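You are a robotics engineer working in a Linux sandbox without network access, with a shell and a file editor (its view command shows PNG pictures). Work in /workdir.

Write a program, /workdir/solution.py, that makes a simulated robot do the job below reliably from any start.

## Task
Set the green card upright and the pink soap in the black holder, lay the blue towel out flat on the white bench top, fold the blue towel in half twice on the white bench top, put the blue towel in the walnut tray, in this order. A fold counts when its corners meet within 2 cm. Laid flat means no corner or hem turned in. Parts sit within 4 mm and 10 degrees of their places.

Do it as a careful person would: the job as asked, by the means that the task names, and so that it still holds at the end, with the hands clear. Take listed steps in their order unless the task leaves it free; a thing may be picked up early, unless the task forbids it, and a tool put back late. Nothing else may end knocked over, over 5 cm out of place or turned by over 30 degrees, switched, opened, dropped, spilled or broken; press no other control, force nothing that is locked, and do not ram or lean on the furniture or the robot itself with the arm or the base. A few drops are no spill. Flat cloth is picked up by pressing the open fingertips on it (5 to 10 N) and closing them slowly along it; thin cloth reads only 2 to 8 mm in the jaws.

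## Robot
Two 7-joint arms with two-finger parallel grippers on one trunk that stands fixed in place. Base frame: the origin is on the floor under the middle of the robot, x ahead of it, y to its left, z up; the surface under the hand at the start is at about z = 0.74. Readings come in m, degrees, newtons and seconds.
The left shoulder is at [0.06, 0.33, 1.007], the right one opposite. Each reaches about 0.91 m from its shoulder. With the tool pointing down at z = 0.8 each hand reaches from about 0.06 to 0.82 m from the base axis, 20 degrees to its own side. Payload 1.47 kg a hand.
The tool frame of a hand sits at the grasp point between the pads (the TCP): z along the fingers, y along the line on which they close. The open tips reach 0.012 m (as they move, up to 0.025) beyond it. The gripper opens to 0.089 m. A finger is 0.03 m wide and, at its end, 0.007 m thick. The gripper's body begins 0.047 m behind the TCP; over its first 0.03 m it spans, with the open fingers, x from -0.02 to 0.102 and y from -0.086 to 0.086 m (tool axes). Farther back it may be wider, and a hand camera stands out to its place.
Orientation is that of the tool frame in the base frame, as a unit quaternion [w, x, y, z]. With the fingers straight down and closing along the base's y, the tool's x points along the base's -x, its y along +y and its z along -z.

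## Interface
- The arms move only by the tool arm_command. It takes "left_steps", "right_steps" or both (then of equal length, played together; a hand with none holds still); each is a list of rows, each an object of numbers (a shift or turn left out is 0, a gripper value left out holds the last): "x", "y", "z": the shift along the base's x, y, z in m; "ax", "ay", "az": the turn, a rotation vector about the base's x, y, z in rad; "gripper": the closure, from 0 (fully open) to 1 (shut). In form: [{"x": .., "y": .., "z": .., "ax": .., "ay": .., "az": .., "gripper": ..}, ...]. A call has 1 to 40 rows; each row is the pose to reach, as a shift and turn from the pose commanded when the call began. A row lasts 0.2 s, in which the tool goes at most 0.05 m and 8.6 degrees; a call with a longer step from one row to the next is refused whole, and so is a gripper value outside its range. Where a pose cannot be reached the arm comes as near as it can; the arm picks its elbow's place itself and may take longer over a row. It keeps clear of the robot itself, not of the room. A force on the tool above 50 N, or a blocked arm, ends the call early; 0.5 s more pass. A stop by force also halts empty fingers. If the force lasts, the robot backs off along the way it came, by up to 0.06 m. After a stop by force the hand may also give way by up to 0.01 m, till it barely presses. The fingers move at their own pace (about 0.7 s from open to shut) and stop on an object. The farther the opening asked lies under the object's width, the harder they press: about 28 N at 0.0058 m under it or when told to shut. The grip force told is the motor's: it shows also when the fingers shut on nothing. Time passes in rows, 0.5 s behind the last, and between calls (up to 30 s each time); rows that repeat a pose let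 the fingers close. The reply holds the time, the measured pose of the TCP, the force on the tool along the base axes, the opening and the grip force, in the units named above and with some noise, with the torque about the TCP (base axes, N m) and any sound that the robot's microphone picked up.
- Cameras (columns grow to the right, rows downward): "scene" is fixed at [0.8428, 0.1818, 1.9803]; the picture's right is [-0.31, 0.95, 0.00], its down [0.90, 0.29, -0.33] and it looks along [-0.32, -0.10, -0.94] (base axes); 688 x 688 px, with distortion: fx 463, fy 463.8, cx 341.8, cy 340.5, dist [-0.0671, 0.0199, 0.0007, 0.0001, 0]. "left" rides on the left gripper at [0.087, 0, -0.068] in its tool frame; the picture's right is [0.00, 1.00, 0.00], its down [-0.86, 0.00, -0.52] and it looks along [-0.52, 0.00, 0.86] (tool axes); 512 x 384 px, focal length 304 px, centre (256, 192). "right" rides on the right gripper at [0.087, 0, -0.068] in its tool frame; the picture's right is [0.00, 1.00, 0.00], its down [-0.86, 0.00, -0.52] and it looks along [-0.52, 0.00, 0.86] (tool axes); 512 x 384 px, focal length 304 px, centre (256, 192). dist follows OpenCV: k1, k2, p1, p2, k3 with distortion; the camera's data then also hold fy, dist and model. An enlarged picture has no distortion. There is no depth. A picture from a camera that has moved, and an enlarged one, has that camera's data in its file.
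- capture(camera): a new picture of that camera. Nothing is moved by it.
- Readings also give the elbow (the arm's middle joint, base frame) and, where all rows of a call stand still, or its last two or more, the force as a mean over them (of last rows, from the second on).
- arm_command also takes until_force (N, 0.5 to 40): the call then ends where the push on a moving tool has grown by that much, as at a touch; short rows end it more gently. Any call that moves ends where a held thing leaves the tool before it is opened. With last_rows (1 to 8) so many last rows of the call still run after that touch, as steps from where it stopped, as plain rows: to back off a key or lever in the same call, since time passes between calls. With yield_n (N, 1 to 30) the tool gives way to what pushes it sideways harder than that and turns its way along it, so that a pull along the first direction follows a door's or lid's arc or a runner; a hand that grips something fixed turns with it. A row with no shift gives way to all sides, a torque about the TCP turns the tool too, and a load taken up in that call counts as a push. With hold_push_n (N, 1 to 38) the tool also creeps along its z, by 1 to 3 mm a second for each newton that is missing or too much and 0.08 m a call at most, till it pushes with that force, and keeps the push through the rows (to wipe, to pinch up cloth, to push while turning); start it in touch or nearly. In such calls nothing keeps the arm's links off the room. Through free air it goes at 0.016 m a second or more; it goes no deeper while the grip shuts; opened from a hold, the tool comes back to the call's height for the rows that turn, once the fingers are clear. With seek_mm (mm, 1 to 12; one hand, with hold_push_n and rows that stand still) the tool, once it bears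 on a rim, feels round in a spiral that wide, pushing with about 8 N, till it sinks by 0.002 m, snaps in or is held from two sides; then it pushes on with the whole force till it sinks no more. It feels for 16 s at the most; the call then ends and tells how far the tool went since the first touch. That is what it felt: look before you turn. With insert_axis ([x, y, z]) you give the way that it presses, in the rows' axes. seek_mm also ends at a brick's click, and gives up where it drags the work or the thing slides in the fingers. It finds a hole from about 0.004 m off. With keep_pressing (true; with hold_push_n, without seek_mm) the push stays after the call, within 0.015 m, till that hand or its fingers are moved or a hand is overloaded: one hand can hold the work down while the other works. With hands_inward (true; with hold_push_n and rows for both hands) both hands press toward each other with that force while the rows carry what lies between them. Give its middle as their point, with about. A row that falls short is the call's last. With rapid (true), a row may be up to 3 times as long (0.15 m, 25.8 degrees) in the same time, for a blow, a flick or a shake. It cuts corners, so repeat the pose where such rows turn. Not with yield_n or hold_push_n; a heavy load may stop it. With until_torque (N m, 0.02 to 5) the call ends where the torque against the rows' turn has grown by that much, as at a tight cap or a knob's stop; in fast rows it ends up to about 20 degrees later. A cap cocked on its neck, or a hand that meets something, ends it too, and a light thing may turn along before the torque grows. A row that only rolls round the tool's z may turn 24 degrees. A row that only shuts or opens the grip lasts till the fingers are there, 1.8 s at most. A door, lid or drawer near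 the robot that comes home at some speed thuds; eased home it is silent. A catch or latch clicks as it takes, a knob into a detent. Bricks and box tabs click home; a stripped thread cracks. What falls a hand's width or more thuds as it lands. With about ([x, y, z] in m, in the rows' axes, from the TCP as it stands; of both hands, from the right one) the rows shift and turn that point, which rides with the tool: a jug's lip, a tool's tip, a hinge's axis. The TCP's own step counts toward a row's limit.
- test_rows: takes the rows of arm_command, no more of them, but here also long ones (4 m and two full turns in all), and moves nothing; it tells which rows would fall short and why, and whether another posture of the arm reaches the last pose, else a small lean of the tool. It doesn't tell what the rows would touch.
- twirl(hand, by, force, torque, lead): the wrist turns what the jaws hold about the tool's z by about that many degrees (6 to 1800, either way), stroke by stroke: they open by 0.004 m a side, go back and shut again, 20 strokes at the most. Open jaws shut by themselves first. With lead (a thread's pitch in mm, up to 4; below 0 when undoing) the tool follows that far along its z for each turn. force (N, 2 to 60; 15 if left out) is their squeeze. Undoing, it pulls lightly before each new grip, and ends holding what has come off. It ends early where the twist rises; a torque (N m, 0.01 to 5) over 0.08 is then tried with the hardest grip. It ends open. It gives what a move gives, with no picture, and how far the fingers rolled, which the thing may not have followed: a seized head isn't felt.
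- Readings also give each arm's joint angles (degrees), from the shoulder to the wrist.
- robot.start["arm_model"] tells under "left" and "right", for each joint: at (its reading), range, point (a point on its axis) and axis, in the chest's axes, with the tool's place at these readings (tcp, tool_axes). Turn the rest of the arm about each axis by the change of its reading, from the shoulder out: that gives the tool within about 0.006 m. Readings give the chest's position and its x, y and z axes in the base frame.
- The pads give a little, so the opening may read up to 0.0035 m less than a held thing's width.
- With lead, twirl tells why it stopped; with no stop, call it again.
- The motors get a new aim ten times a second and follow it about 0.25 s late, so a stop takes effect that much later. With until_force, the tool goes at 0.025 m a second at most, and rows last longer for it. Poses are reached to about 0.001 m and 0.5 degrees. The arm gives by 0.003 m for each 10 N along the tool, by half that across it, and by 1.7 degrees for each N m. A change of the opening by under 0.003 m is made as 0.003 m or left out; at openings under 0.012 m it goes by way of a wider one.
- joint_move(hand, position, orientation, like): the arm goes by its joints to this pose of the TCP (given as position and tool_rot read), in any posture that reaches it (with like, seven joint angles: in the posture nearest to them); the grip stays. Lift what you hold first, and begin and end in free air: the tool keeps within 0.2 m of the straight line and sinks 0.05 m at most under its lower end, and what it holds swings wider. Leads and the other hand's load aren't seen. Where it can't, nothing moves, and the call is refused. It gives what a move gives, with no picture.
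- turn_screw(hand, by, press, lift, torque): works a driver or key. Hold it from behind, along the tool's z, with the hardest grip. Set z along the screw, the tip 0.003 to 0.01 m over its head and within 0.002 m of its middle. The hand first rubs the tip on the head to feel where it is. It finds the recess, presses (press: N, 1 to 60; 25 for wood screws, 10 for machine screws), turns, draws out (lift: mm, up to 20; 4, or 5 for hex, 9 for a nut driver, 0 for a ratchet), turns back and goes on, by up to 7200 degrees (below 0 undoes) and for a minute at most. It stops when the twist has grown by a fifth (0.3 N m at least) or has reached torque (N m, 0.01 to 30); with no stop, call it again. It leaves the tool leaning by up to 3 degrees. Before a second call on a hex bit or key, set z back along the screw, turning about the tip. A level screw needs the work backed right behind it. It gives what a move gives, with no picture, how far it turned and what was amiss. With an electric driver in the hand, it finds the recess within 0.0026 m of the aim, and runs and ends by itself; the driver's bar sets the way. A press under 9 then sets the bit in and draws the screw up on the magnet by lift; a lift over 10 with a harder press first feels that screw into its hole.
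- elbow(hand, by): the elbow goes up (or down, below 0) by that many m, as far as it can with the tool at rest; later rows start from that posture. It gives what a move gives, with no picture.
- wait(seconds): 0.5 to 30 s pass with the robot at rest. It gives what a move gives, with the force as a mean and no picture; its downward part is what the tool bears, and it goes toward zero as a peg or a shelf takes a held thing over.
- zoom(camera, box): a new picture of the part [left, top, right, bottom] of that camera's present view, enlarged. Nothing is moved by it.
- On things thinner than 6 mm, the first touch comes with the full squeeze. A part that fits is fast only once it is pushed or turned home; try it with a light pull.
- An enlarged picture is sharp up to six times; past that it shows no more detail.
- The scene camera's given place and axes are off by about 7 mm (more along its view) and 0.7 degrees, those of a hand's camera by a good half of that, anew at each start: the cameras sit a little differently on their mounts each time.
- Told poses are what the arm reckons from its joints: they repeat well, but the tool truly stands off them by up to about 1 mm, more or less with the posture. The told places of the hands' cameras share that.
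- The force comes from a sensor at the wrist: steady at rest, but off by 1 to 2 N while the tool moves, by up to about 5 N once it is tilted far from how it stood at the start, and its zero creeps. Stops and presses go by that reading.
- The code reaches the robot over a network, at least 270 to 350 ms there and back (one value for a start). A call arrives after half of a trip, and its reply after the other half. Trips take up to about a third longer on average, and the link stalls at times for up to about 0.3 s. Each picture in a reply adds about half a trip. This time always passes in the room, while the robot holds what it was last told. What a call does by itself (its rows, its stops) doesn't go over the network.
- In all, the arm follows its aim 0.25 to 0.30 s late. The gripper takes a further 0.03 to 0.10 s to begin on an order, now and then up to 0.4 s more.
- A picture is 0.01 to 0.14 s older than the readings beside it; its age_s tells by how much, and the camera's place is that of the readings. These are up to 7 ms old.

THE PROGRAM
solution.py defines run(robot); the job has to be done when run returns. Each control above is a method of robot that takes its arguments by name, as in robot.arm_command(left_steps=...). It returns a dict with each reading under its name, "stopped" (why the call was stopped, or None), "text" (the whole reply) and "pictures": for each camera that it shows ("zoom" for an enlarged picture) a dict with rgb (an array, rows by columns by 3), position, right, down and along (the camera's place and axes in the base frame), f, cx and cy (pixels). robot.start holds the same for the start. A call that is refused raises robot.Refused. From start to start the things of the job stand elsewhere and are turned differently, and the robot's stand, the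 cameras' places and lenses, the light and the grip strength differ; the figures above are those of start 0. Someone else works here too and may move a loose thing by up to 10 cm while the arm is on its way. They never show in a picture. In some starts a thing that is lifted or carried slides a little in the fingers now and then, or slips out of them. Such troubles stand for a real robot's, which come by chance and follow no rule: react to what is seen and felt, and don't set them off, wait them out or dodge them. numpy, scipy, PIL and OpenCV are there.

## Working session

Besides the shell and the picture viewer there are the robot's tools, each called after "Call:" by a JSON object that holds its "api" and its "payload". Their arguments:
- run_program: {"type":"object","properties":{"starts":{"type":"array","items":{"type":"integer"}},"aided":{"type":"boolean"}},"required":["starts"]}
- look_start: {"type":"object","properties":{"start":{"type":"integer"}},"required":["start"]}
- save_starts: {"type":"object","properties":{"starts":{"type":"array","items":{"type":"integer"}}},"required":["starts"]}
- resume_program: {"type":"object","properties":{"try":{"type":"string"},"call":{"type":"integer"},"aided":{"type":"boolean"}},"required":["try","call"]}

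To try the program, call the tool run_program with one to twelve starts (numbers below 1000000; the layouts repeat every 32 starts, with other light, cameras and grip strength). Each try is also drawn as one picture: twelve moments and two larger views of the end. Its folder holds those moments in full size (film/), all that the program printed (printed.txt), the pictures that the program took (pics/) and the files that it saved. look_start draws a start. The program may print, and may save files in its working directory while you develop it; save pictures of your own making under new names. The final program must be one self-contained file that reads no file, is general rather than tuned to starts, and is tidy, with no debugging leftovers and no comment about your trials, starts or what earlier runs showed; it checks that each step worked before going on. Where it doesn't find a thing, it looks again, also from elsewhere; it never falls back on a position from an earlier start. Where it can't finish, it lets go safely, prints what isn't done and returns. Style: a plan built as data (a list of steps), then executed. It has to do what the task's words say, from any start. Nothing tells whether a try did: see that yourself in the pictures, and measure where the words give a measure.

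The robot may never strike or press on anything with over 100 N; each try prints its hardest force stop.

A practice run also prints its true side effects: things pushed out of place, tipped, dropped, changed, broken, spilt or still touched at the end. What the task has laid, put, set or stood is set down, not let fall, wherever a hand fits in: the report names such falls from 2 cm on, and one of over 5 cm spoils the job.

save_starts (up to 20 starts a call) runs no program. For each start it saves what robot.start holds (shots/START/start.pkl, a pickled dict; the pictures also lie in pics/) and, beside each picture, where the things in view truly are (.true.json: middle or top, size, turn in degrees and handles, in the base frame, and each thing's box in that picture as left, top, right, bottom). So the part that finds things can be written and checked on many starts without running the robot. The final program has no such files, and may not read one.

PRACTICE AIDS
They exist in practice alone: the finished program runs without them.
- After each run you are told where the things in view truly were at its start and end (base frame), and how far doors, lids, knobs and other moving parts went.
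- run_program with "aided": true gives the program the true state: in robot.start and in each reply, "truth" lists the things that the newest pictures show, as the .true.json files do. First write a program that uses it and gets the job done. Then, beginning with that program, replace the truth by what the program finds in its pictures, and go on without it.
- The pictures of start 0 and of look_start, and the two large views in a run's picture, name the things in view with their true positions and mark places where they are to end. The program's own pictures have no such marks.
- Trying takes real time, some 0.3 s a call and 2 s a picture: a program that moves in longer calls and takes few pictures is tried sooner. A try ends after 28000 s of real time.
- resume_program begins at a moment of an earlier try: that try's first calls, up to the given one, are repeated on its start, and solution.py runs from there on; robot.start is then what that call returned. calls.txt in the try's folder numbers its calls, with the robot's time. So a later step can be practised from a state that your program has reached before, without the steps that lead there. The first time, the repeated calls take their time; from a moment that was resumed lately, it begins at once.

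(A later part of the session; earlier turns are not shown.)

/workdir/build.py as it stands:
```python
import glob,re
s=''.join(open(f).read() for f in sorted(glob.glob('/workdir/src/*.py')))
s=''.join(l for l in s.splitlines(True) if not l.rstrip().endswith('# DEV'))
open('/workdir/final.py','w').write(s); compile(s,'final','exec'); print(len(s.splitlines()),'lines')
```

```bash
cd /workdir && ls && cat dev.py && wc -l src/*.py && python3 build.py && python3 chk.py
```

```text
build.py
chk.py
dev.py
e1.py
e2.py
ed.py
ev.sh
ex.sh
final.py
lay.py
lg.sh
mont.py
pics
runs
sheet.py
shots
solution.py
src
src_v1
src_v2
start0
t1.py
t10.py
t11.py
t12.py
t13.py
t14.py
t15.py
t2.py
t20.py
t21.py
t22.py
t23.py
t24.py
t25.py
t26.py
t27.py
t28.py
t3.py
t30.py
t31.py
t32.py
t33.py
t4.py
t40.py
t41.py
t42.py
t43.py
t44.py
t45.py
t46.py
t5.py
t6.py
t7.py
t8.py
t9.py
v
variant
import glob, os, time, json
for _f in sorted(glob.glob('/workdir/src/*.py')):
    exec(compile(open(_f).read(), _f, 'exec'), globals())
np.set_printoptions(precision=4, suppress=True, linewidth=200)
def truth(r, name):
    st = r.state if hasattr(r,'state') else r
    for t in st.get('truth') or []:
        if t['name']==name: return t
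def proj(p, X):
    v=np.asarray(X)-p['position']; return np.array([p['cx']+p['f']*(v@p['right'])/(v@p['along']), p['cy']+p['f']*(v@p['down'])/(v@p['along'])])
def szoom(rig, X, half=0.25):
    p=rig.robot.start['pictures']['scene'] if 'scene' in rig.robot.start['pictures'] else None
    if p is None:
        p=rig.call('capture',camera='scene')['pictures']['scene']; rig.robot.start['pictures']['scene']=p
    u,w=proj(p,X); s=half*p['f']/((np.asarray(X)-p['position'])@p['along'])
    return rig.call('zoom',camera='scene',box=[int(max(u-s,0)),int(max(w-s,0)),int(min(u+s,688)),int(min(w+s,688))])
def log(*a):
    print(*a,file=open('log.txt','a'))
def show(rig, tag):
    s=rig.state
    log(f"[{s['clock']:.1f} rt{time.time()-T0:.0f}] {tag} {(s.get('stopped') or '')[:70]}", *[f"{h[0]}: p={rig.position(h).round(3)} F={rig.force(h)} o={rig.opening(h)}" for h in HANDS])
T0=time.time()

def xpinch(rig, poses, force=6, opening=0.04, n=2):
    rig.move({h:[p.but(z=max(p.position[2]+0.05,0.83),opening=opening),p] for h,p in poses.items()})
    P={h:p.but(z=0.748) for h,p in poses.items()}
    rig.move({h:[p] for h,p in P.items()},speed=0.1)
    P={h:rig.pose(h) for h in poses}
    rig.play({h:[p]*3+[p.but(opening=o) for o in np.linspace(opening,0,n+1)[1:]] for h,p in P.items()},hold_push_n=force); show(rig,'pinched')
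def near_heading(rig,h,pos,hd):
    az=rig.chain[h].azimuth(pos); return az+wrap(hd-az,180)
def park(rig):
    rig.move({'left':[Pose([0.25,0.55,1.0],45,opening=0.04)],'right':[Pose([0.25,-0.55,1.0],-45,opening=0.04)]})
def tc(rig):
    t=truth(rig,'blue towel'); C=np.array(t['own_corners']); log('  corners',C.tolist(),'open',t['lies_open'],'top',t['top_z'],'edges',np.linalg.norm(C-np.roll(C,-1,0),axis=1).round(3)); return C
def variant():
    n=int(open('/workdir/variant').read()); open('/workdir/variant','w').write(str(n+1)); log('variant',n); return n
def look(rig,half=0.3):
    c=truth(rig,'blue towel')['centre']; szoom(rig,c,half); return tc(rig)
def aside(rig,hands=HANDS):
    rig.move({h:[Pose([0.30,0.42*(1 if h=='left' else -1),0.95],rig.pose(h).heading,opening=0.04)] for h in hands})

def autolean(rig,h,p):
    d=np.asarray(p)-rig.chain[h].shoulder; r=np.linalg.norm(d[:2])
    for l in np.radians(np.arange(0,62,2)):
        if math.hypot(r-0.272*math.sin(l)-0.076*math.cos(l), d[2]+0.272*math.cos(l)-0.076*math.sin(l))<0.62: break
    return unit(d[:2])*math.degrees(l)
def xfold(rig,src,dst,opening=0.04,inset=0.014,short=0.047,peak=0.35,zend=0.755,lean0=0):
    P={}; d={}
    for h in src:
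        d[h]=unit(dst[h]-src[h]); p=at_height(src[h]+d[h]*inset,0.78)
        hd=near_heading(rig,h,p,angle_of(d[h])+90)
        P[h]=Pose(p,hd,direction(hd)*(lean0.get(h,0) if lean0 else 0))
    xpinch(rig,P,opening=opening)
    way={}
    for h in src:
        a=P[h].position[:2]; b=dst[h]-d[h]*short; L=np.linalg.norm(b-a)
        pts=[at_height(a+(b-a)*(0.5*(1-np.cos(t))/2+0.5*t/np.pi),0.745+(zend-0.745)*t/np.pi+peak*L*np.sin(t)) for t in np.linspace(0,np.pi,9)[1:]]
        way[h]=[P[h].but(position=q,lean=autolean(rig,h,q)) for q in pts]
    rig.move(way,speed=0.15); show(rig,'over'); look(rig,0.25)
    rig.move({h:[rig.pose(h).but(opening=0.04)]+[rig.pose(h).but(z=0.88,lean=autolean(rig,h,rig.pose(h).but(z=0.88).position))] for h in src},speed=0.2); show(rig,'released')
    aside(rig,list(src))
def epinch(rig,h,edge,d,force,opening,tilt,gap=0.003,z=0.752,sweep=0.0):
    p=at_height(edge+d*(opening/2-gap),z); P=Pose(p,near_heading(rig,h,p,angle_of(d)+90),d*tilt)
    rig.move({h:[P.but(z=0.81,opening=opening),P]})
    rig.play({h:[P]*4+[P.but(opening=opening*(1-s),shift=at_height(d*sweep*s,0)) for s in (0.33,0.67,1)]+[P.but(opening=0,shift=at_height(d*sweep,0))]},hold_push_n=force)
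    show(rig,f'pinch F{force} o{opening} t{tilt} g{gap} s{sweep}')
    return P
def fold2(rig,h,src,dst,mode,opening=0.05,F=10,short=0.06,peak=0.45,zend=0.775,endlean=0,inset=None):
    d=unit(dst-src)
    p=at_height(src+d*(inset if inset is not None else opening/2+0.002 if mode=='A' else 0.018),0.752)
    P=Pose(p,near_heading(rig,h,p,angle_of(d)+(90 if mode=='A' else 0)))
    rig.move({h:[P.but(z=0.83,opening=opening),P]})
    rig.play({h:[P]*4+[P.but(opening=opening*s) for s in (0.5,0)]},hold_push_n=F); show(rig,'pinched')
    a=p[:2]; b=dst-d*short; L=np.linalg.norm(b-a)
    ts=np.linspace(0,np.pi,9)[1:]
    pts=[at_height(a+(b-a)*(0.5*(1-np.cos(t))/2+0.5*t/np.pi),0.748+(zend-0.748)*t/np.pi+peak*L*np.sin(t)) for t in ts]
    rig.move({h:[P.but(position=q,lean=autolean(rig,h,q)-d*endlean*t/np.pi) for q,t in zip(pts,ts)]},speed=0.15); show(rig,'over'); rig.call('capture',camera=h); tc(rig)
    Q=rig.pose(h)
    rig.move({h:[Q.but(opening=0.06),Q.but(z=0.88,lean=autolean(rig,h,Q.but(z=0.88).position))]},speed=0.2)
    aside(rig,[h])

def hzoom(rig,h,X,half):
    A=rig.tool(h).axes; pos=rig.tool(h).origin+A@[0.087,0,-0.068]
    p=dict(position=pos,right=A@[0,1,0],down=A@[-0.857,0,-0.515],along=A@[-0.515,0,0.857],f=304,cx=256,cy=192)
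    u,w=proj(p,X); s=half*304/((np.asarray(X)-pos)@p['along'])
    u=np.clip(u,s,512-s); w=np.clip(w,0.75*s,384-0.75*s)
    return rig.call('zoom',camera=h,box=[int(u-s),int(w-0.75*s),int(u+s),int(w+0.75*s)])

def spread(C):
    return np.linalg.norm(C[:,None,:2]-C[None,:,:2],axis=2).max().round(4)
def press_close(rig,P,F,op):
    Q={h:rig.pose(h) for h in P}
    rig.play({h:[q]*5+[q.but(opening=op*s) for s in (0.75,0.5,0.25,0)] for h,q in Q.items()},hold_push_n=F); show(rig,'pinched')
def arc(a,b,z0,z1,peak,n=8):
    L=np.linalg.norm(b-a); ts=np.linspace(0,np.pi,n+1)[1:]
    return [at_height(a+(b-a)*(0.5*(1-np.cos(t))/2+0.5*t/np.pi),z0+(z1-z0)*t/np.pi+peak*L*np.sin(t)) for t in ts], ts/np.pi
def rot2(a): return np.array([[np.cos(np.radians(a)),-np.sin(np.radians(a))],[np.sin(np.radians(a)),np.cos(np.radians(a))]])
def offs(rig,ref):
    t=truth(rig,'blue towel'); C=np.array(t['own_corners'])[:,:2]; Q=np.array(t['corners'])[:,:2]
    E=Q-np.roll(Q,1,0); a=np.degrees(np.angle(np.sum(np.linalg.norm(E,axis=1)*np.exp(4j*np.arctan2(E[:,1],E[:,0]))))/4); a=ref+wrap(a-ref,90)
    o=(C-C.mean(0))@rot2(a)*1000
    log('  offs',o.round(0).astype(int).tolist(),'ang',round(a),'spread',spread(C),'open',t['lies_open'],'top',t['top_z'],'centre',t['centre']); return o
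def apinch(rig,P,d,op,w,F,n=8):
    Q={h:rig.pose(h) for h in P}; D={h:at_height(d[h] if isinstance(d,dict) else d,0) for h in P}
    rig.play({h:[q]*6+[q.but(opening=op-(op-w)*s,shift=D[h]*(op-w)*s/2) for s in np.linspace(0,1,n+1)[1:]]+[q.but(opening=0,shift=D[h]*(op-w)/2)] for h,q in Q.items()},hold_push_n=F); show(rig,'pinched')
def fit(rig,h,p): return p.but(lean=autolean(rig,h,p.position),opening=p.opening)
def home(rig,hands=HANDS):
    for h in hands:
        s=1 if h=='left' else -1
        P=Pose([0.30,0.52*s,1.0],38*s); q=rig.chain[h].solve(P.tcp,P.axes)
        x,y,z,w=Rotation.from_matrix(P.axes).as_quat()
        try: rig.call('joint_move',hand=h,position=P.tcp.tolist(),orientation=[w,x,y,z],like=np.degrees(q).tolist())
        except rig.robot.Refused as e: log('refused',e)
        log('home',h,rig.state['clock'],rig.joints(h),rig.state['stopped'])

import pickle, traceback
_call=Rig.call
def _counted(self,control,**a):
    r=_call(self,control,**a); self.n=getattr(self,'n',0)+1
    if control=='arm_command' and ('short' in r['text'] or 'not reach' in r['text']): log('   TEXT',self.n,r['text'][:300].replace('\n',' '))
    return r
Rig.call=_counted
SHAPES={s.name:s for s in (HOLDER,CARD,SOAP,TRAY)}
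def checkpoint(st,tag='',extra=None):
    n=st.rig.n; log(f'[{st.rig.state["clock"]:.0f} rt{time.time()-T0:.0f}] CK {n} {tag}')
    pickle.dump(dict(n=n,pics=st.pics,mount={h:(f.origin,f.axes) for h,f in st.eyes.mount.items()},cast=st.eyes.cast,offset=st.eyes.offset,low=st.bench.low,
        things={s.name:(f.origin,f.axes) for s,f in st.things.items()},held={h:(s.name,g.origin,g.axes) for h,(s,g) in st.held.items()},clutter=st.clutter,heap=st.heap,extra=extra,clock=st.rig.state['clock'],tcp=st.rig.tool('left').origin),open(f'ck_{n}.pkl','wb'))
def station(robot):
    if robot.start['clock']<0.01:
        st=_Station(robot); st.pics=robot.start['pictures']; st.extra=None; return st,True
    for f in sorted(glob.glob('/workdir/runs/*/ck_*.pkl'),reverse=True):
        if f.split('/')[3].split('_start')[1].split('_')[0]!=os.getcwd().split('_start')[1].split('_')[0]: continue
        d=pickle.load(open(f,'rb'))
        if (CK in f if CK else -0.6<robot.start['clock']-d['clock']<7 and np.linalg.norm(d['tcp']-robot.start['left_position'])<0.003): break
    else: raise Exception('no checkpoint %s'%robot.start['clock'])
    log('resumed',f)
    robot.start['pictures']=d['pics']; st=_Station(robot); st.gauged=set(HANDS); st.pics=d['pics']; st.rig.n=d['n']
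    st.eyes.mount={h:Frame(*v) for h,v in d['mount'].items()}; st.eyes.cast=d['cast']; st.eyes.offset=d['offset']; st.bench.low=d['low']
    st.things={SHAPES[n]:Frame(*v) for n,v in d['things'].items()}; st.held.update({h:(SHAPES[n],Frame(o,a)) for h,(n,o,a) in d['held'].items()})
    st.clutter=d['clutter']; st.heap=d['heap']; st.extra=d['extra']; return st,False
def load(run,n,cam=None):
    f=glob.glob(f'/workdir/runs/{run}/pics/{n:03d}_*.json'); f=[x for x in f if 'true' not in x][0]; p=json.load(open(f)); p['rgb']=cv2.imread(f[:-5]+'.png')[...,::-1]
    v=View(p); ck=sorted(glob.glob(f'/workdir/runs/{run}/ck_*.pkl')) or sorted(glob.glob(f'/workdir/runs/*_start{run.split("start")[1]}/ck_*.pkl'))
    if ck:
        d=pickle.load(open(ck[-1],'rb')); cam=cam or ('scene' if v.position[2]>1.6 else 'left'); v.cast=d['cast'][cam]
        v.position=v.position+(d['offset'][cam] if cam=='scene' else (v.axes@d['mount'][cam][1].T)@d['offset'][cam])
        v.bench=Bench.__new__(Bench); v.bench.low=d['low']
    return v
def dev_parts(F,hand,part,holder):
    T={t['name']:t for t in F.rig.state.get('truth') or []}; tool=F.rig.tool(hand); g=F.station.held[hand][1]
    if part.shape.name in T and HOLDER.name in T:
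        log('   err(tool axes) held',((tool@g).outward(UP*part.shape.size[2]/2)-T[part.shape.name]['centre'])@tool.axes*1000,'holder',(holder.origin+UP*0.015-T[HOLDER.name]['centre'])@tool.axes*1000)
def dev_draw(v,O,C=None,size=400,z=TOP+0.005):
    im=np.ascontiguousarray(O.grid.from_above(v,z)[0][...,::-1]); im=np.clip(im*(200/max(np.percentile(im,90),60)),0,255).astype(np.uint8); im[~O.seen]//=2
    k=size/im.shape[0]; im=cv2.resize(im,None,fx=k,fy=k,interpolation=cv2.INTER_AREA)
    P=lambda p: tuple(np.round(O.grid.index(p)*k).astype(int).tolist())
    for c in O.corners[:5]:
        if c.doubt>7: continue
        col=(0,200,0) if c.doubt<2 else (0,165,255)
        for e,l in zip(c.edges,c.lengths): cv2.line(im,P(c.tip),P(c.tip+e*min(l,0.08)),col,1,cv2.LINE_AA)
        cv2.putText(im,'%.1f'%c.doubt,tuple(np.add(P(c.tip),-c.inward*16+[-12,4]).astype(int).tolist()),0,0.45,(0,0,255),1,cv2.LINE_AA)
    if C is not None:
        for i,c in enumerate(C): cv2.putText(im,str(i),tuple(np.add(P(c),(-4,4)).tolist()),0,0.4,(0,255,255),1,cv2.LINE_AA)
    return im
def dev_truth(c):
    t=truth(c.rig,'blue towel'); return (np.array(t['own_corners']),t['lies_open']) if t and 'own_corners' in t else (None,None)
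def dev_outline(c,view,O):
    C,op=dev_truth(c); n=c.rig.n
    cv2.imwrite(f'o_{n:03d}.png',dev_draw(view,O,C))
    log(f'[{c.rig.state["clock"]:.0f} rt{time.time()-T0:.0f}] look {n} area {O.area/LENGTH/WIDTH:.2f} open {op}',*['| %.1f %s'%(k.doubt,'' if C is None else '#%d d%.0f'%(np.linalg.norm(C[:,:2]-k.tip,axis=1).argmin(),1000*np.linalg.norm(C[:,:2]-k.tip,axis=1).min())) for k in O.corners[:4] if k.doubt<6])
def dev_corner(c,hand,view,O,corner,near):
    C,op=dev_truth(c); n=c.rig.n
    cv2.imwrite(f'c_{n:03d}.png',dev_draw(view,O,C,250))
    if not near: return log('  close',n,hand,'none')
    k=near[0]; log('  close',n,hand,'doubt %.1f moved'%k.doubt,((k.tip-corner.tip)*1000).round(),'' if C is None else '#%d d%.1f'%(np.linalg.norm(C[:,:2]-k.tip,axis=1).argmin(),1000*np.linalg.norm(C[:,:2]-k.tip,axis=1).min()))
def dev_fold(F,tag):
    if tag=='down': F.rig.call('capture',camera=max(F.cloth.holding,key=lambda h:F.rig.position(h)[0]))
    t=truth(F.rig,'blue towel')
    if not t or 'own_corners' not in t: return
    C=np.array(t['own_corners']); R=rot2(F.cloth.yaw); Z=((C[:,2]-TOP)*1000).round().astype(int).tolist(); C=C[:,:2]
    if spread(C)>0.15:
        out=[]
        for a,b in((0,3),(1,2)):
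            lo,hi=(a,b) if Z[a]<Z[b] else (b,a); out.append((((C[lo]@R)[1]),((C[hi]-C[lo])@R*1000).round().astype(int).tolist()))
        log(f'[{F.rig.state["clock"]:.0f} rt{time.time()-T0:.0f}]',tag,'top-base L,R',[o[1] for o in sorted(out,reverse=True)],'z',Z,'open',t['lies_open'])
    else:
        o=np.array(getattr(F,'order',np.argsort(Z))); log(f'[{F.rig.state["clock"]:.0f} rt{time.time()-T0:.0f}]',tag,'layers',((C[o]-C[o[0]])@R*1000).round().astype(int).tolist(),'z',np.array(Z)[o].tolist(),'#',o.tolist(),'SPREAD %.1f'%(spread(C)*1000),'open',t['lies_open'],'top',t['top_z'])
def dev_sheet(F,z,tag):
    K=F.sheet(z); T=np.array([k.tip for k in K]); log('  sides',(np.linalg.norm(T-np.roll(T,-1,0),axis=1)*1000).round(),'yaw %.0f'%F.yaw,T.mean(0).round(3)); dev_fold(F,tag)
X=dict(sweep=0.021,op=0.05,F=8,inset=0.017,tilt=14,end=0,short=0.063,z=0.06,comb=None,nearer=0.005,ahead=0.02,peak=0.35,speed=0.16,first=[np.linspace(0.1, 0.7, 6)],legs=((0.8,0.9,1.0),(1.0,)),top=0.08,tgap=0.008,tF=10,ttilt=14,zc=0.09,lc=14,th=0.015,more=0,path=[(0.15,0.09,14),(0.07,0.09,14),(0,0.03,14)])
def vary(V):
    v=V[variant()%len(V)]; X.update(v); log(v)
def dev_side(F,hand='right'):
    rig=F.rig; t=truth(rig,'blue towel'); C=np.array(t['own_corners']).mean(0); way=direction(F.cloth.yaw)
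    rig.travel({hand:Pose(at_height(C[:2]-across(way)*0.05+way*0.0,TOP+0.07),F.cloth.yaw,opening=0.089)})
    rig.call('capture',camera=hand); rig.rise([hand],TOP+0.14)

_Station=Station
def Station(robot): return station(robot)[0]
BEGIN=None; CK=None
def dev_begin(st,c):
    e=st.extra
    if isinstance(e,dict): c.centre,c.yaw=e['centre'],e['yaw']
    return BEGIN if BEGIN is not None else e['index'] if isinstance(e,dict) else 0
STOP_AT=None; MAXT=1500; MAXBACK=1; _seen=[]
def dev_step(st,c,index,step):
    checkpoint(st,'STEP %d %s'%(index,step.words[:34]),dict(index=index,centre=c.centre,yaw=c.yaw))
    _seen.append(index); back=sum(b<a for a,b in zip(_seen,_seen[1:]))
    if index==STOP_AT or back>MAXBACK or st.rig.state['clock']-st.rig.robot.start['clock']>MAXT: log('STOPPED'); raise Stop()
_run=run
def run(robot):
    try: _run(robot)
    except Stop: pass
def dev_dump(F,tag,view,**k):
    d={a:getattr(view,a) for a in ('rgb','position','axes','focal','centre','dist','size','clear','cast')}
    pickle.dump(dict(view=d,truth=truth(F.rig,'blue towel'),yaw=F.cloth.yaw,**k),open(f'd_{F.rig.n:03d}_{tag}.pkl','wb'))
def dev_after(F,bases):
    if not truth(F.rig,'blue towel'): return
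    for h,b in bases.items():
        if h==max(HANDS,key=lambda h:F.rig.position(h)[0]): dev_dump(F,h,F.eyes.look(h,F.station.level_points(b.tip-0.07,b.tip+0.07,2)),base=b.tip,edges=b.edges)
def dev_measure(F,tips):
    t=truth(F.rig,'blue towel')
    if not t: return
    if t['lies_open']>0.7: return log('  TRUE open',t['lies_open'],'top',t['top_z'])
    dev_fold(F,'TRUE')
def dev_end(st,c,left):
    log(f'[{st.rig.state["clock"]:.0f} rt{time.time()-T0:.0f}] END',[s.words for s in left])
def lay(rig,tag,order=None):
    t=truth(rig,'blue towel'); C=np.array(t['own_corners']); o=np.array(order if order is not None else np.argsort(C[:,2]))
    log(f'[{rig.state["clock"]:.0f} rt{time.time()-T0:.0f}]',tag,'base',(C[o[0],:2]*1000).round(1).tolist(),'rel',((C[o]-C[o[0]])[1:,:2]*1000).round().astype(int).tolist(),'z',((C[o,2]-TOP)*1000).round().astype(int).tolist(),'SPREAD %.1f'%(spread(C)*1000),'top',t['top_z'])
    return C[o]
class Stop(BaseException): pass
def dev_over(F,bases):
    rig=F.rig
    if not truth(rig,'blue towel'): return
    far=max(F.cloth.holding,key=lambda h:rig.position(h)[0]); rig.call('capture',camera=far)
    C=np.array(truth(rig,'blue towel')['own_corners']); R=rot2(F.cloth.yaw); o=np.argsort(C[:,2])
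    if spread(C)<0.15:
        log('  OVER rel',((C[o]-C[o[0]])[1:,:2]@R*1000).round().astype(int).tolist(),'z',((C[o,2]-TOP)*1000).round().astype(int).tolist(),'hands',[((rig.position(h)-C[o[0]])[:2]@R*1000).round().astype(int).tolist() for h in (far,other(far))],"seen",((bases[far].tip-C[o[0],:2])@R*1000).round().tolist(),'base',(C[o[0],:2]*1000).round().tolist(),[rig.opening(h) for h in (far,other(far))])
def fold2_only(robot):
    st,_=station(robot); c=Cloth(st); dev_begin(st,c); F=Folder(c); F.second_fold(); lay(st.rig,'LANDED'); return F
def dev_film(F):
    if X.get('film'): F.rig.call('capture',camera=max(HANDS,key=lambda h:F.rig.position(h)[0]))
def dev_release(F,starts):
    rig=F.rig
    if not X.get('rel'): return
    P={h:rig.pose(h) for h in HANDS}; way=at_height(unit(sum(P[h].position-starts[h].position for h in HANDS)[:2]),0)
    rig.play({h:[p.but(way*f+UP*u,opening=o) for f,u,o in X['rel']] for h,p in P.items()}); F.cloth.holding.clear(); rig.rise(HANDS,TOP+0.14)
def quick2(robot):
    st,_=station(robot); c=Cloth(st); dev_begin(st,c); F=Folder(c); F.second_fold(); lay(st.rig,'LANDED'); return F
def nudge(rig,h,C,d,F,op,tilt,inx=0.025,gap=0.004,n=4):
    # left finger's inner face `gap` beyond the top layer's edge
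    P=Pose(at_height(C[3,:2]+(-inx,gap-op/2),TOP+0.026),0,(0,-tilt),opening=op)
    rig.travel({h:P},TOP+0.06)
    rig.play({h:[P]*3+[P.but((0,d*s/2,0),opening=op-d*s) for s in np.linspace(0,1,n+1)[1:]]+[P.but((0,d/2,0))]},hold_push_n=F); show(rig,'nudged')
    rig.call('capture',camera=h); lay(rig,'held',[3,0,1,2])
    rig.rise([h],TOP+0.09,0.08); rig.call('capture',camera=h); return lay(rig,f'F{F} d{d} op{op} tilt{tilt}',[3,0,1,2])
def worm(rig,h,C,d,F,op,inx=0.025,inset=0.012,n=5):
    P=Pose(at_height(C[3,:2]+(-inx,-inset-op/2),TOP+0.018),0,opening=op)
    rig.travel({h:P},TOP+0.06); S=np.linspace(0,1,n+1)[1:]
    rig.play({h:[P]*4+[P.but((0,d*s/2,0),opening=op-d*s) for s in S]+[P.but((0,d/2+d*s/2,0),opening=op-d+d*s) for s in S]+[P.but((0,d,0))]},hold_push_n=F); show(rig,'wormed')
    rig.call('capture',camera=h); lay(rig,'held',[3,0,1,2])
    rig.rise([h],TOP+0.09,0.08); rig.call('capture',camera=h); return lay(rig,f'worm F{F} d{d} op{op}',[3,0,1,2])
def tug(rig,h,C,d,F,op,inx=0.022,inset=0.01,z=0.04,n=4):
    P=Pose(at_height(C[3,:2]+(-inx,-inset-op/2),TOP+0.018),0,opening=op)
    rig.travel({h:P},TOP+0.06); S=np.linspace(0,1,n+1)[1:]
    rig.play({h:[P]*4+[P.but(opening=op-op*s) for s in S]},hold_push_n=F); show(rig,'pinched')
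    rig.go({h:[P.but(z=TOP+z),P.but((0,d,0),z=TOP+z),P.but((0,d,0),z=TOP+0.028)]},0.05)
    rig.call('capture',camera=h); lay(rig,'held',[3,0,1,2])
    Q=rig.pose(h); rig.play({h:[Q.but((0,op*s/2,0),opening=0.008+op*s) for s in S]})
    rig.rise([h],TOP+0.09,0.08); rig.call('capture',camera=h); return lay(rig,f'tug F{F} d{d} op{op}',[3,0,1,2])
def dev_layers(c,camera,view,corner,z,top,outer):
    t=truth(c.rig,'blue towel'); R=rot2(c.yaw); P=np.vstack([top,outer]); est=((outer-top)@R*1000).round().astype(int).tolist()
    d={a:getattr(view,a) for a in ('rgb','position','axes','focal','centre','dist','size','clear','cast')}
    pickle.dump(dict(view=d,truth=t,yaw=c.yaw,base=corner.tip,inward=corner.inward,z=z),open(f'l_{c.rig.n:03d}_{camera}.pkl','wb'))
    if not t or 'own_corners' not in t: return log('  layers',c.rig.n,camera,'est',est,'%.1f'%(spread(P)*1000))
    C=np.array(t['own_corners']); C=C[np.linalg.norm(C[:,:2]-corner.tip,axis=1)<0.1]; C=C[np.argsort(C[:,2])]
    if len(C): log('  layers',c.rig.n,camera,'est',est,'%.1f'%(spread(P)*1000),'| true',((C[1:,:2]-C[0,:2])@R*1000).round().astype(int).tolist(),'SPREAD %.1f'%(spread(C)*1000),'top err',((top-C[-1,:2])@R*1000).round().astype(int).tolist())
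def held_id(c,hand):
    C,_=dev_truth(c); return int(np.linalg.norm(C-c.rig.position(hand),axis=1).argmin())
def dev_trail(c,O,tag):
    C,op=dev_truth(c)
    if C is None: return
    h,=c.holding; a=held_id(c,h); p=c.rig.position(h)[:2]; out=[]
    for name,i in (('D',a^1),('B',3-a),('C',a^2)):
        near=[k for k in O.corners if np.linalg.norm(k.tip-C[i,:2])<0.018]
        out.append('%s r%.2f z%2.0f in%3.0f %s'%(name,np.linalg.norm(C[i,:2]-p),(C[i,2]-TOP)*1000,1000*np.linalg.norm(O.border-C[i,:2],axis=1).min(),'dbt%4.1f'%near[0].doubt if near else '  -    '))
    log('  TRAIL',c.rig.n,tag,h[0],'#%d'%a,'open %.2f'%op,'q3 %.0f'%c.rig.joints(h)[2],' | '.join(out))
def dev_held(c):
    if not truth(c.rig,'blue towel') and not getattr(c.rig,'aided',False): return
    c.rig.call('capture',camera='scene'); C,_=dev_truth(c)
    if C is None: return
    log('  HELD',*['%s #%d d%.0f o%.1f'%(h[0],held_id(c,h),1000*np.linalg.norm(C-c.rig.position(h),axis=1).min(),1000*c.rig.opening(h)) for h in c.holding])
def flat_only(robot):
    st=_Station(robot); st.pics=robot.start['pictures']; st.rig.aided=True; st.prepare(); c=Cloth(st); S=Spreader(c)
    try: execute2([Step("flat",S.spread,S.lies_flat,12)],st,c)
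    except Stop: pass
def execute2(steps,st,c):
    left=execute(steps,st,c); dev_end(st,c,left)
def dev_held(c):
    if not AIDED: return
    c.rig.call('capture',camera='scene'); C,_=dev_truth(c)
    if C is None: return
    log('  HELD',*['%s #%d d%.0f o%.1f'%(h[0],held_id(c,h),1000*np.linalg.norm(C-c.rig.position(h),axis=1).min(),1000*c.rig.opening(h)) for h in c.holding])
def run(robot):
    global AIDED
    AIDED='truth' in robot.start
    try: _run(robot)
    except Stop: pass
Rig.n=0
def shape4(F):
    o,K=F.cloth.sheet(TOP+0.018); T=np.array([k.tip for k in K]); log('  sides',(np.linalg.norm(T-np.roll(T,-1,0),axis=1)*1000).round(),'filled %.3f'%(o.area/cv2.contourArea(T.astype(np.float32)))); dev_fold(F,'TRUE'); F.rig.call('zoom',camera='scene',box=F.eyes.box('scene',F.station.level_points(T.mean(0)-0.15,T.mean(0)+0.15,2))) if hasattr(F.eyes,'box') else None
def one_hand(robot,hand,d,spring=0.058,z=0.06,twist=0,shift=0.0):
    st,_=station(robot); c=Cloth(st); dev_begin(st,c); F=Folder(c); rig=st.rig
    nl,nr,fr,fl=c.sheet(TOP+0.01)[1]; way=across(direction(c.yaw)); hem=unit(nr.tip-fr.tip); inward=across(-hem)
    mk=lambda k: Pinch(k.tip+d*hem+0.017*inward,hem,tilt=14*inward,height=0.017,sweep=0.021*inward)
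    facing=c.approach(hand,mk(fr))[1]; c.hover({hand:mk(fr)},{hand:facing})
    k=c.close_look(hand,fr,TOP+0.008) or fr
    c.pinch({hand:mk(k)},{hand:facing}); S={hand:rig.pose(hand)}
    base=fl.moved(k.tip-fr.tip+way*0.005); h2=unit(nl.tip-fl.tip)
    aim=lambda b:{hand:at_height(b.tip+(d-0.002+shift)*h2+spring*across(h2),TOP+z)}
    rig.go(F.arch(S,aim(base),np.linspace(0.1,0.7,6),14*way),0.12)
    base=c.close_look(hand,base,TOP+0.01,0.05) or base
    rig.go(F.arch(S,aim(base),(0.8,0.9,1.0),14*way),0.08); dev_fold(F,'over'); szoom(rig,at_height(base.tip,TOP),0.2)
    c.let_go([hand]); c.centre=c.centre+way*WIDTH/4; shape4(F); return F
def held_towel(robot):
    st,_=station(robot); c=Cloth(st); S=Spreader(c); rig=st.rig; S.choose_site()
    yaw=c.edge.__func__.__get__(c)() if False else None
    c.holding.update(left=0,right=0); yaw=c.edge()[1]
    for h in HANDS: c.holding[h]=0 if abs(wrap(rig.pose(h).heading-yaw+90*SIDE[h]))<90 else 180
    log('holding',c.holding,c.edge()); return st,c,S
def both(rig):
    for h in HANDS: rig.call('capture',camera=h)
def landed(robot):
    st,_=station(robot); c=Cloth(st); dev_begin(st,c); c.centre=np.array(truth(st.rig,'blue towel')['centre'][:2]) if truth(st.rig,'blue towel') else None; F=Folder(c)
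    return st,c,F
def state2(F,tag):
    rig=F.rig; rig.call('capture',camera='scene'); t=truth(rig,'blue towel'); C=np.array(t['own_corners']); R=rot2(F.cloth.yaw)
    if not hasattr(F,'order'): F.order=np.argsort(C[:,2])
    o=F.order; log(f'[{rig.state["clock"]:.0f}]',tag,((C[o[1:],:2]-C[o[0],:2])@R*1000).round().astype(int).tolist(),'base',(C[o[0],:2]@R*1000).round().astype(int).tolist(),'z',((C[o,2]-TOP)*1000).round().astype(int).tolist(),'SPREAD %.1f'%(spread(C)*1000),'top',t['top_z'])
def iron(F,hand,corner,z,x0,x1,inx,op=0.0,speed=0.06,lean=0):
    rig=F.rig; along=direction(F.cloth.yaw); way=across(along); p=lambda x:corner.tip-inx*along-x*way
    pin=Pinch(p(x0),-along,op,height=z,tilt=lean*way); fac=F.cloth.approach(hand,pin)[1]; a=F.cloth.pose_for(hand,pin,fac); b=F.cloth.pose_for(hand,Pinch(p(x1),-along,op,height=z,tilt=lean*way),fac)
    rig.travel({hand:a},TOP+0.08); rig.go({hand:[b]},speed); rig.rise([hand],TOP+0.09)
def midfold(F,hands):
    c=F.cloth; rig=F.rig; nl,nr,fr,fl=[k.tip for k in c.sheet(TOP+0.01)[1]]
    t=truth(rig,'blue towel'); C=np.array(t['own_corners'])[:,:2]; err=C.mean(0)-(fl+fr)/2; way=unit(fl-fr); along=-across(way); err=way*(err@way)
    far=(fl+fr)/2+err; near=(nl+nr)/2+err; near=far+along*((near-far)@along); log('err',err*1000,'near off',((nl+nr)/2+err-near)@way*1000)
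    Z=np.array(t['own_corners'])[:,2]; y=C@way; R_=np.argsort(y)[:2]; L_=np.argsort(y)[2:]; R_=R_[np.argsort(-Z[R_])]; L_=L_[np.argsort(Z[L_])]; F.order=np.r_[R_,L_]
    if len(hands)==2: pins={hands[0]:Pinch(near+X['dn']*along+X['off']*way,along,X['op'],X['F'],tilt=X['nl']*along,height=0.014),hands[1]:Pinch(far-X['df']*along+X['off']*way,-along,X['op'],X['F'],height=0.014)}
    else: pins={hands[0]:Pinch(near+X['dn']*along+X['off']*way,-along,X['op'],X['F'],height=0.014)}
    fac={h:c.approach(h,p)[1] for h,p in pins.items()}; c.hover(pins,fac); c.pinch(pins,fac)
    S={h:rig.pose(h) for h in pins}
    P=lambda st:{h:[rig.leaning(h,S[h].but(at_height(way*y,0),z=TOP+z,lean=pins[h].tilt+l*way),along) for y,z,l in st] for h in S}
    rig.go(P(X['up']),0.1); show(rig,'up'); state2(F,'hang')
    rig.go(P(X['lay']),0.08); state2(F,'down'); rig.call('capture',camera=hands[-1])
    c.let_go(list(S),0.06,-X['rs']*at_height(way,0)); state2(F,'LANDED')
def settle(F,stops,back):
    hand,towel=F.take_crease(); path=partial(F.carrying,hand,F.cloth.holding[hand]); bed=towel@Frame.level((0,-back,0),0)
    F.rig.go({hand:path(towel,stops[0])},0.12); state2(F,'  lifted'); F.rig.go({hand:path(bed,stops[1])},0.08); state2(F,'  down'); F.spread_crease(hand,bed); state2(F,'settled')
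def dev_state(F,tag):
    t=truth(F.rig,'blue towel')
    if not t or 'own_corners' not in t: return log('  ',tag)
    dev_fold(F,tag)
   157 src/a_base.py
   238 src/b_rig.py
   205 src/c_view.py
   211 src/d_shape.py
   122 src/e_outline.py
   192 src/f_station.py
   264 src/g_parts.py
   327 src/h_cloth.py
   210 src/i_flat.py
   287 src/j_fold.py
    70 src/k_plan.py
  2283 total
2242 lines
undefined set()
unused []
unused stores {'_'} set()
longest 143
```

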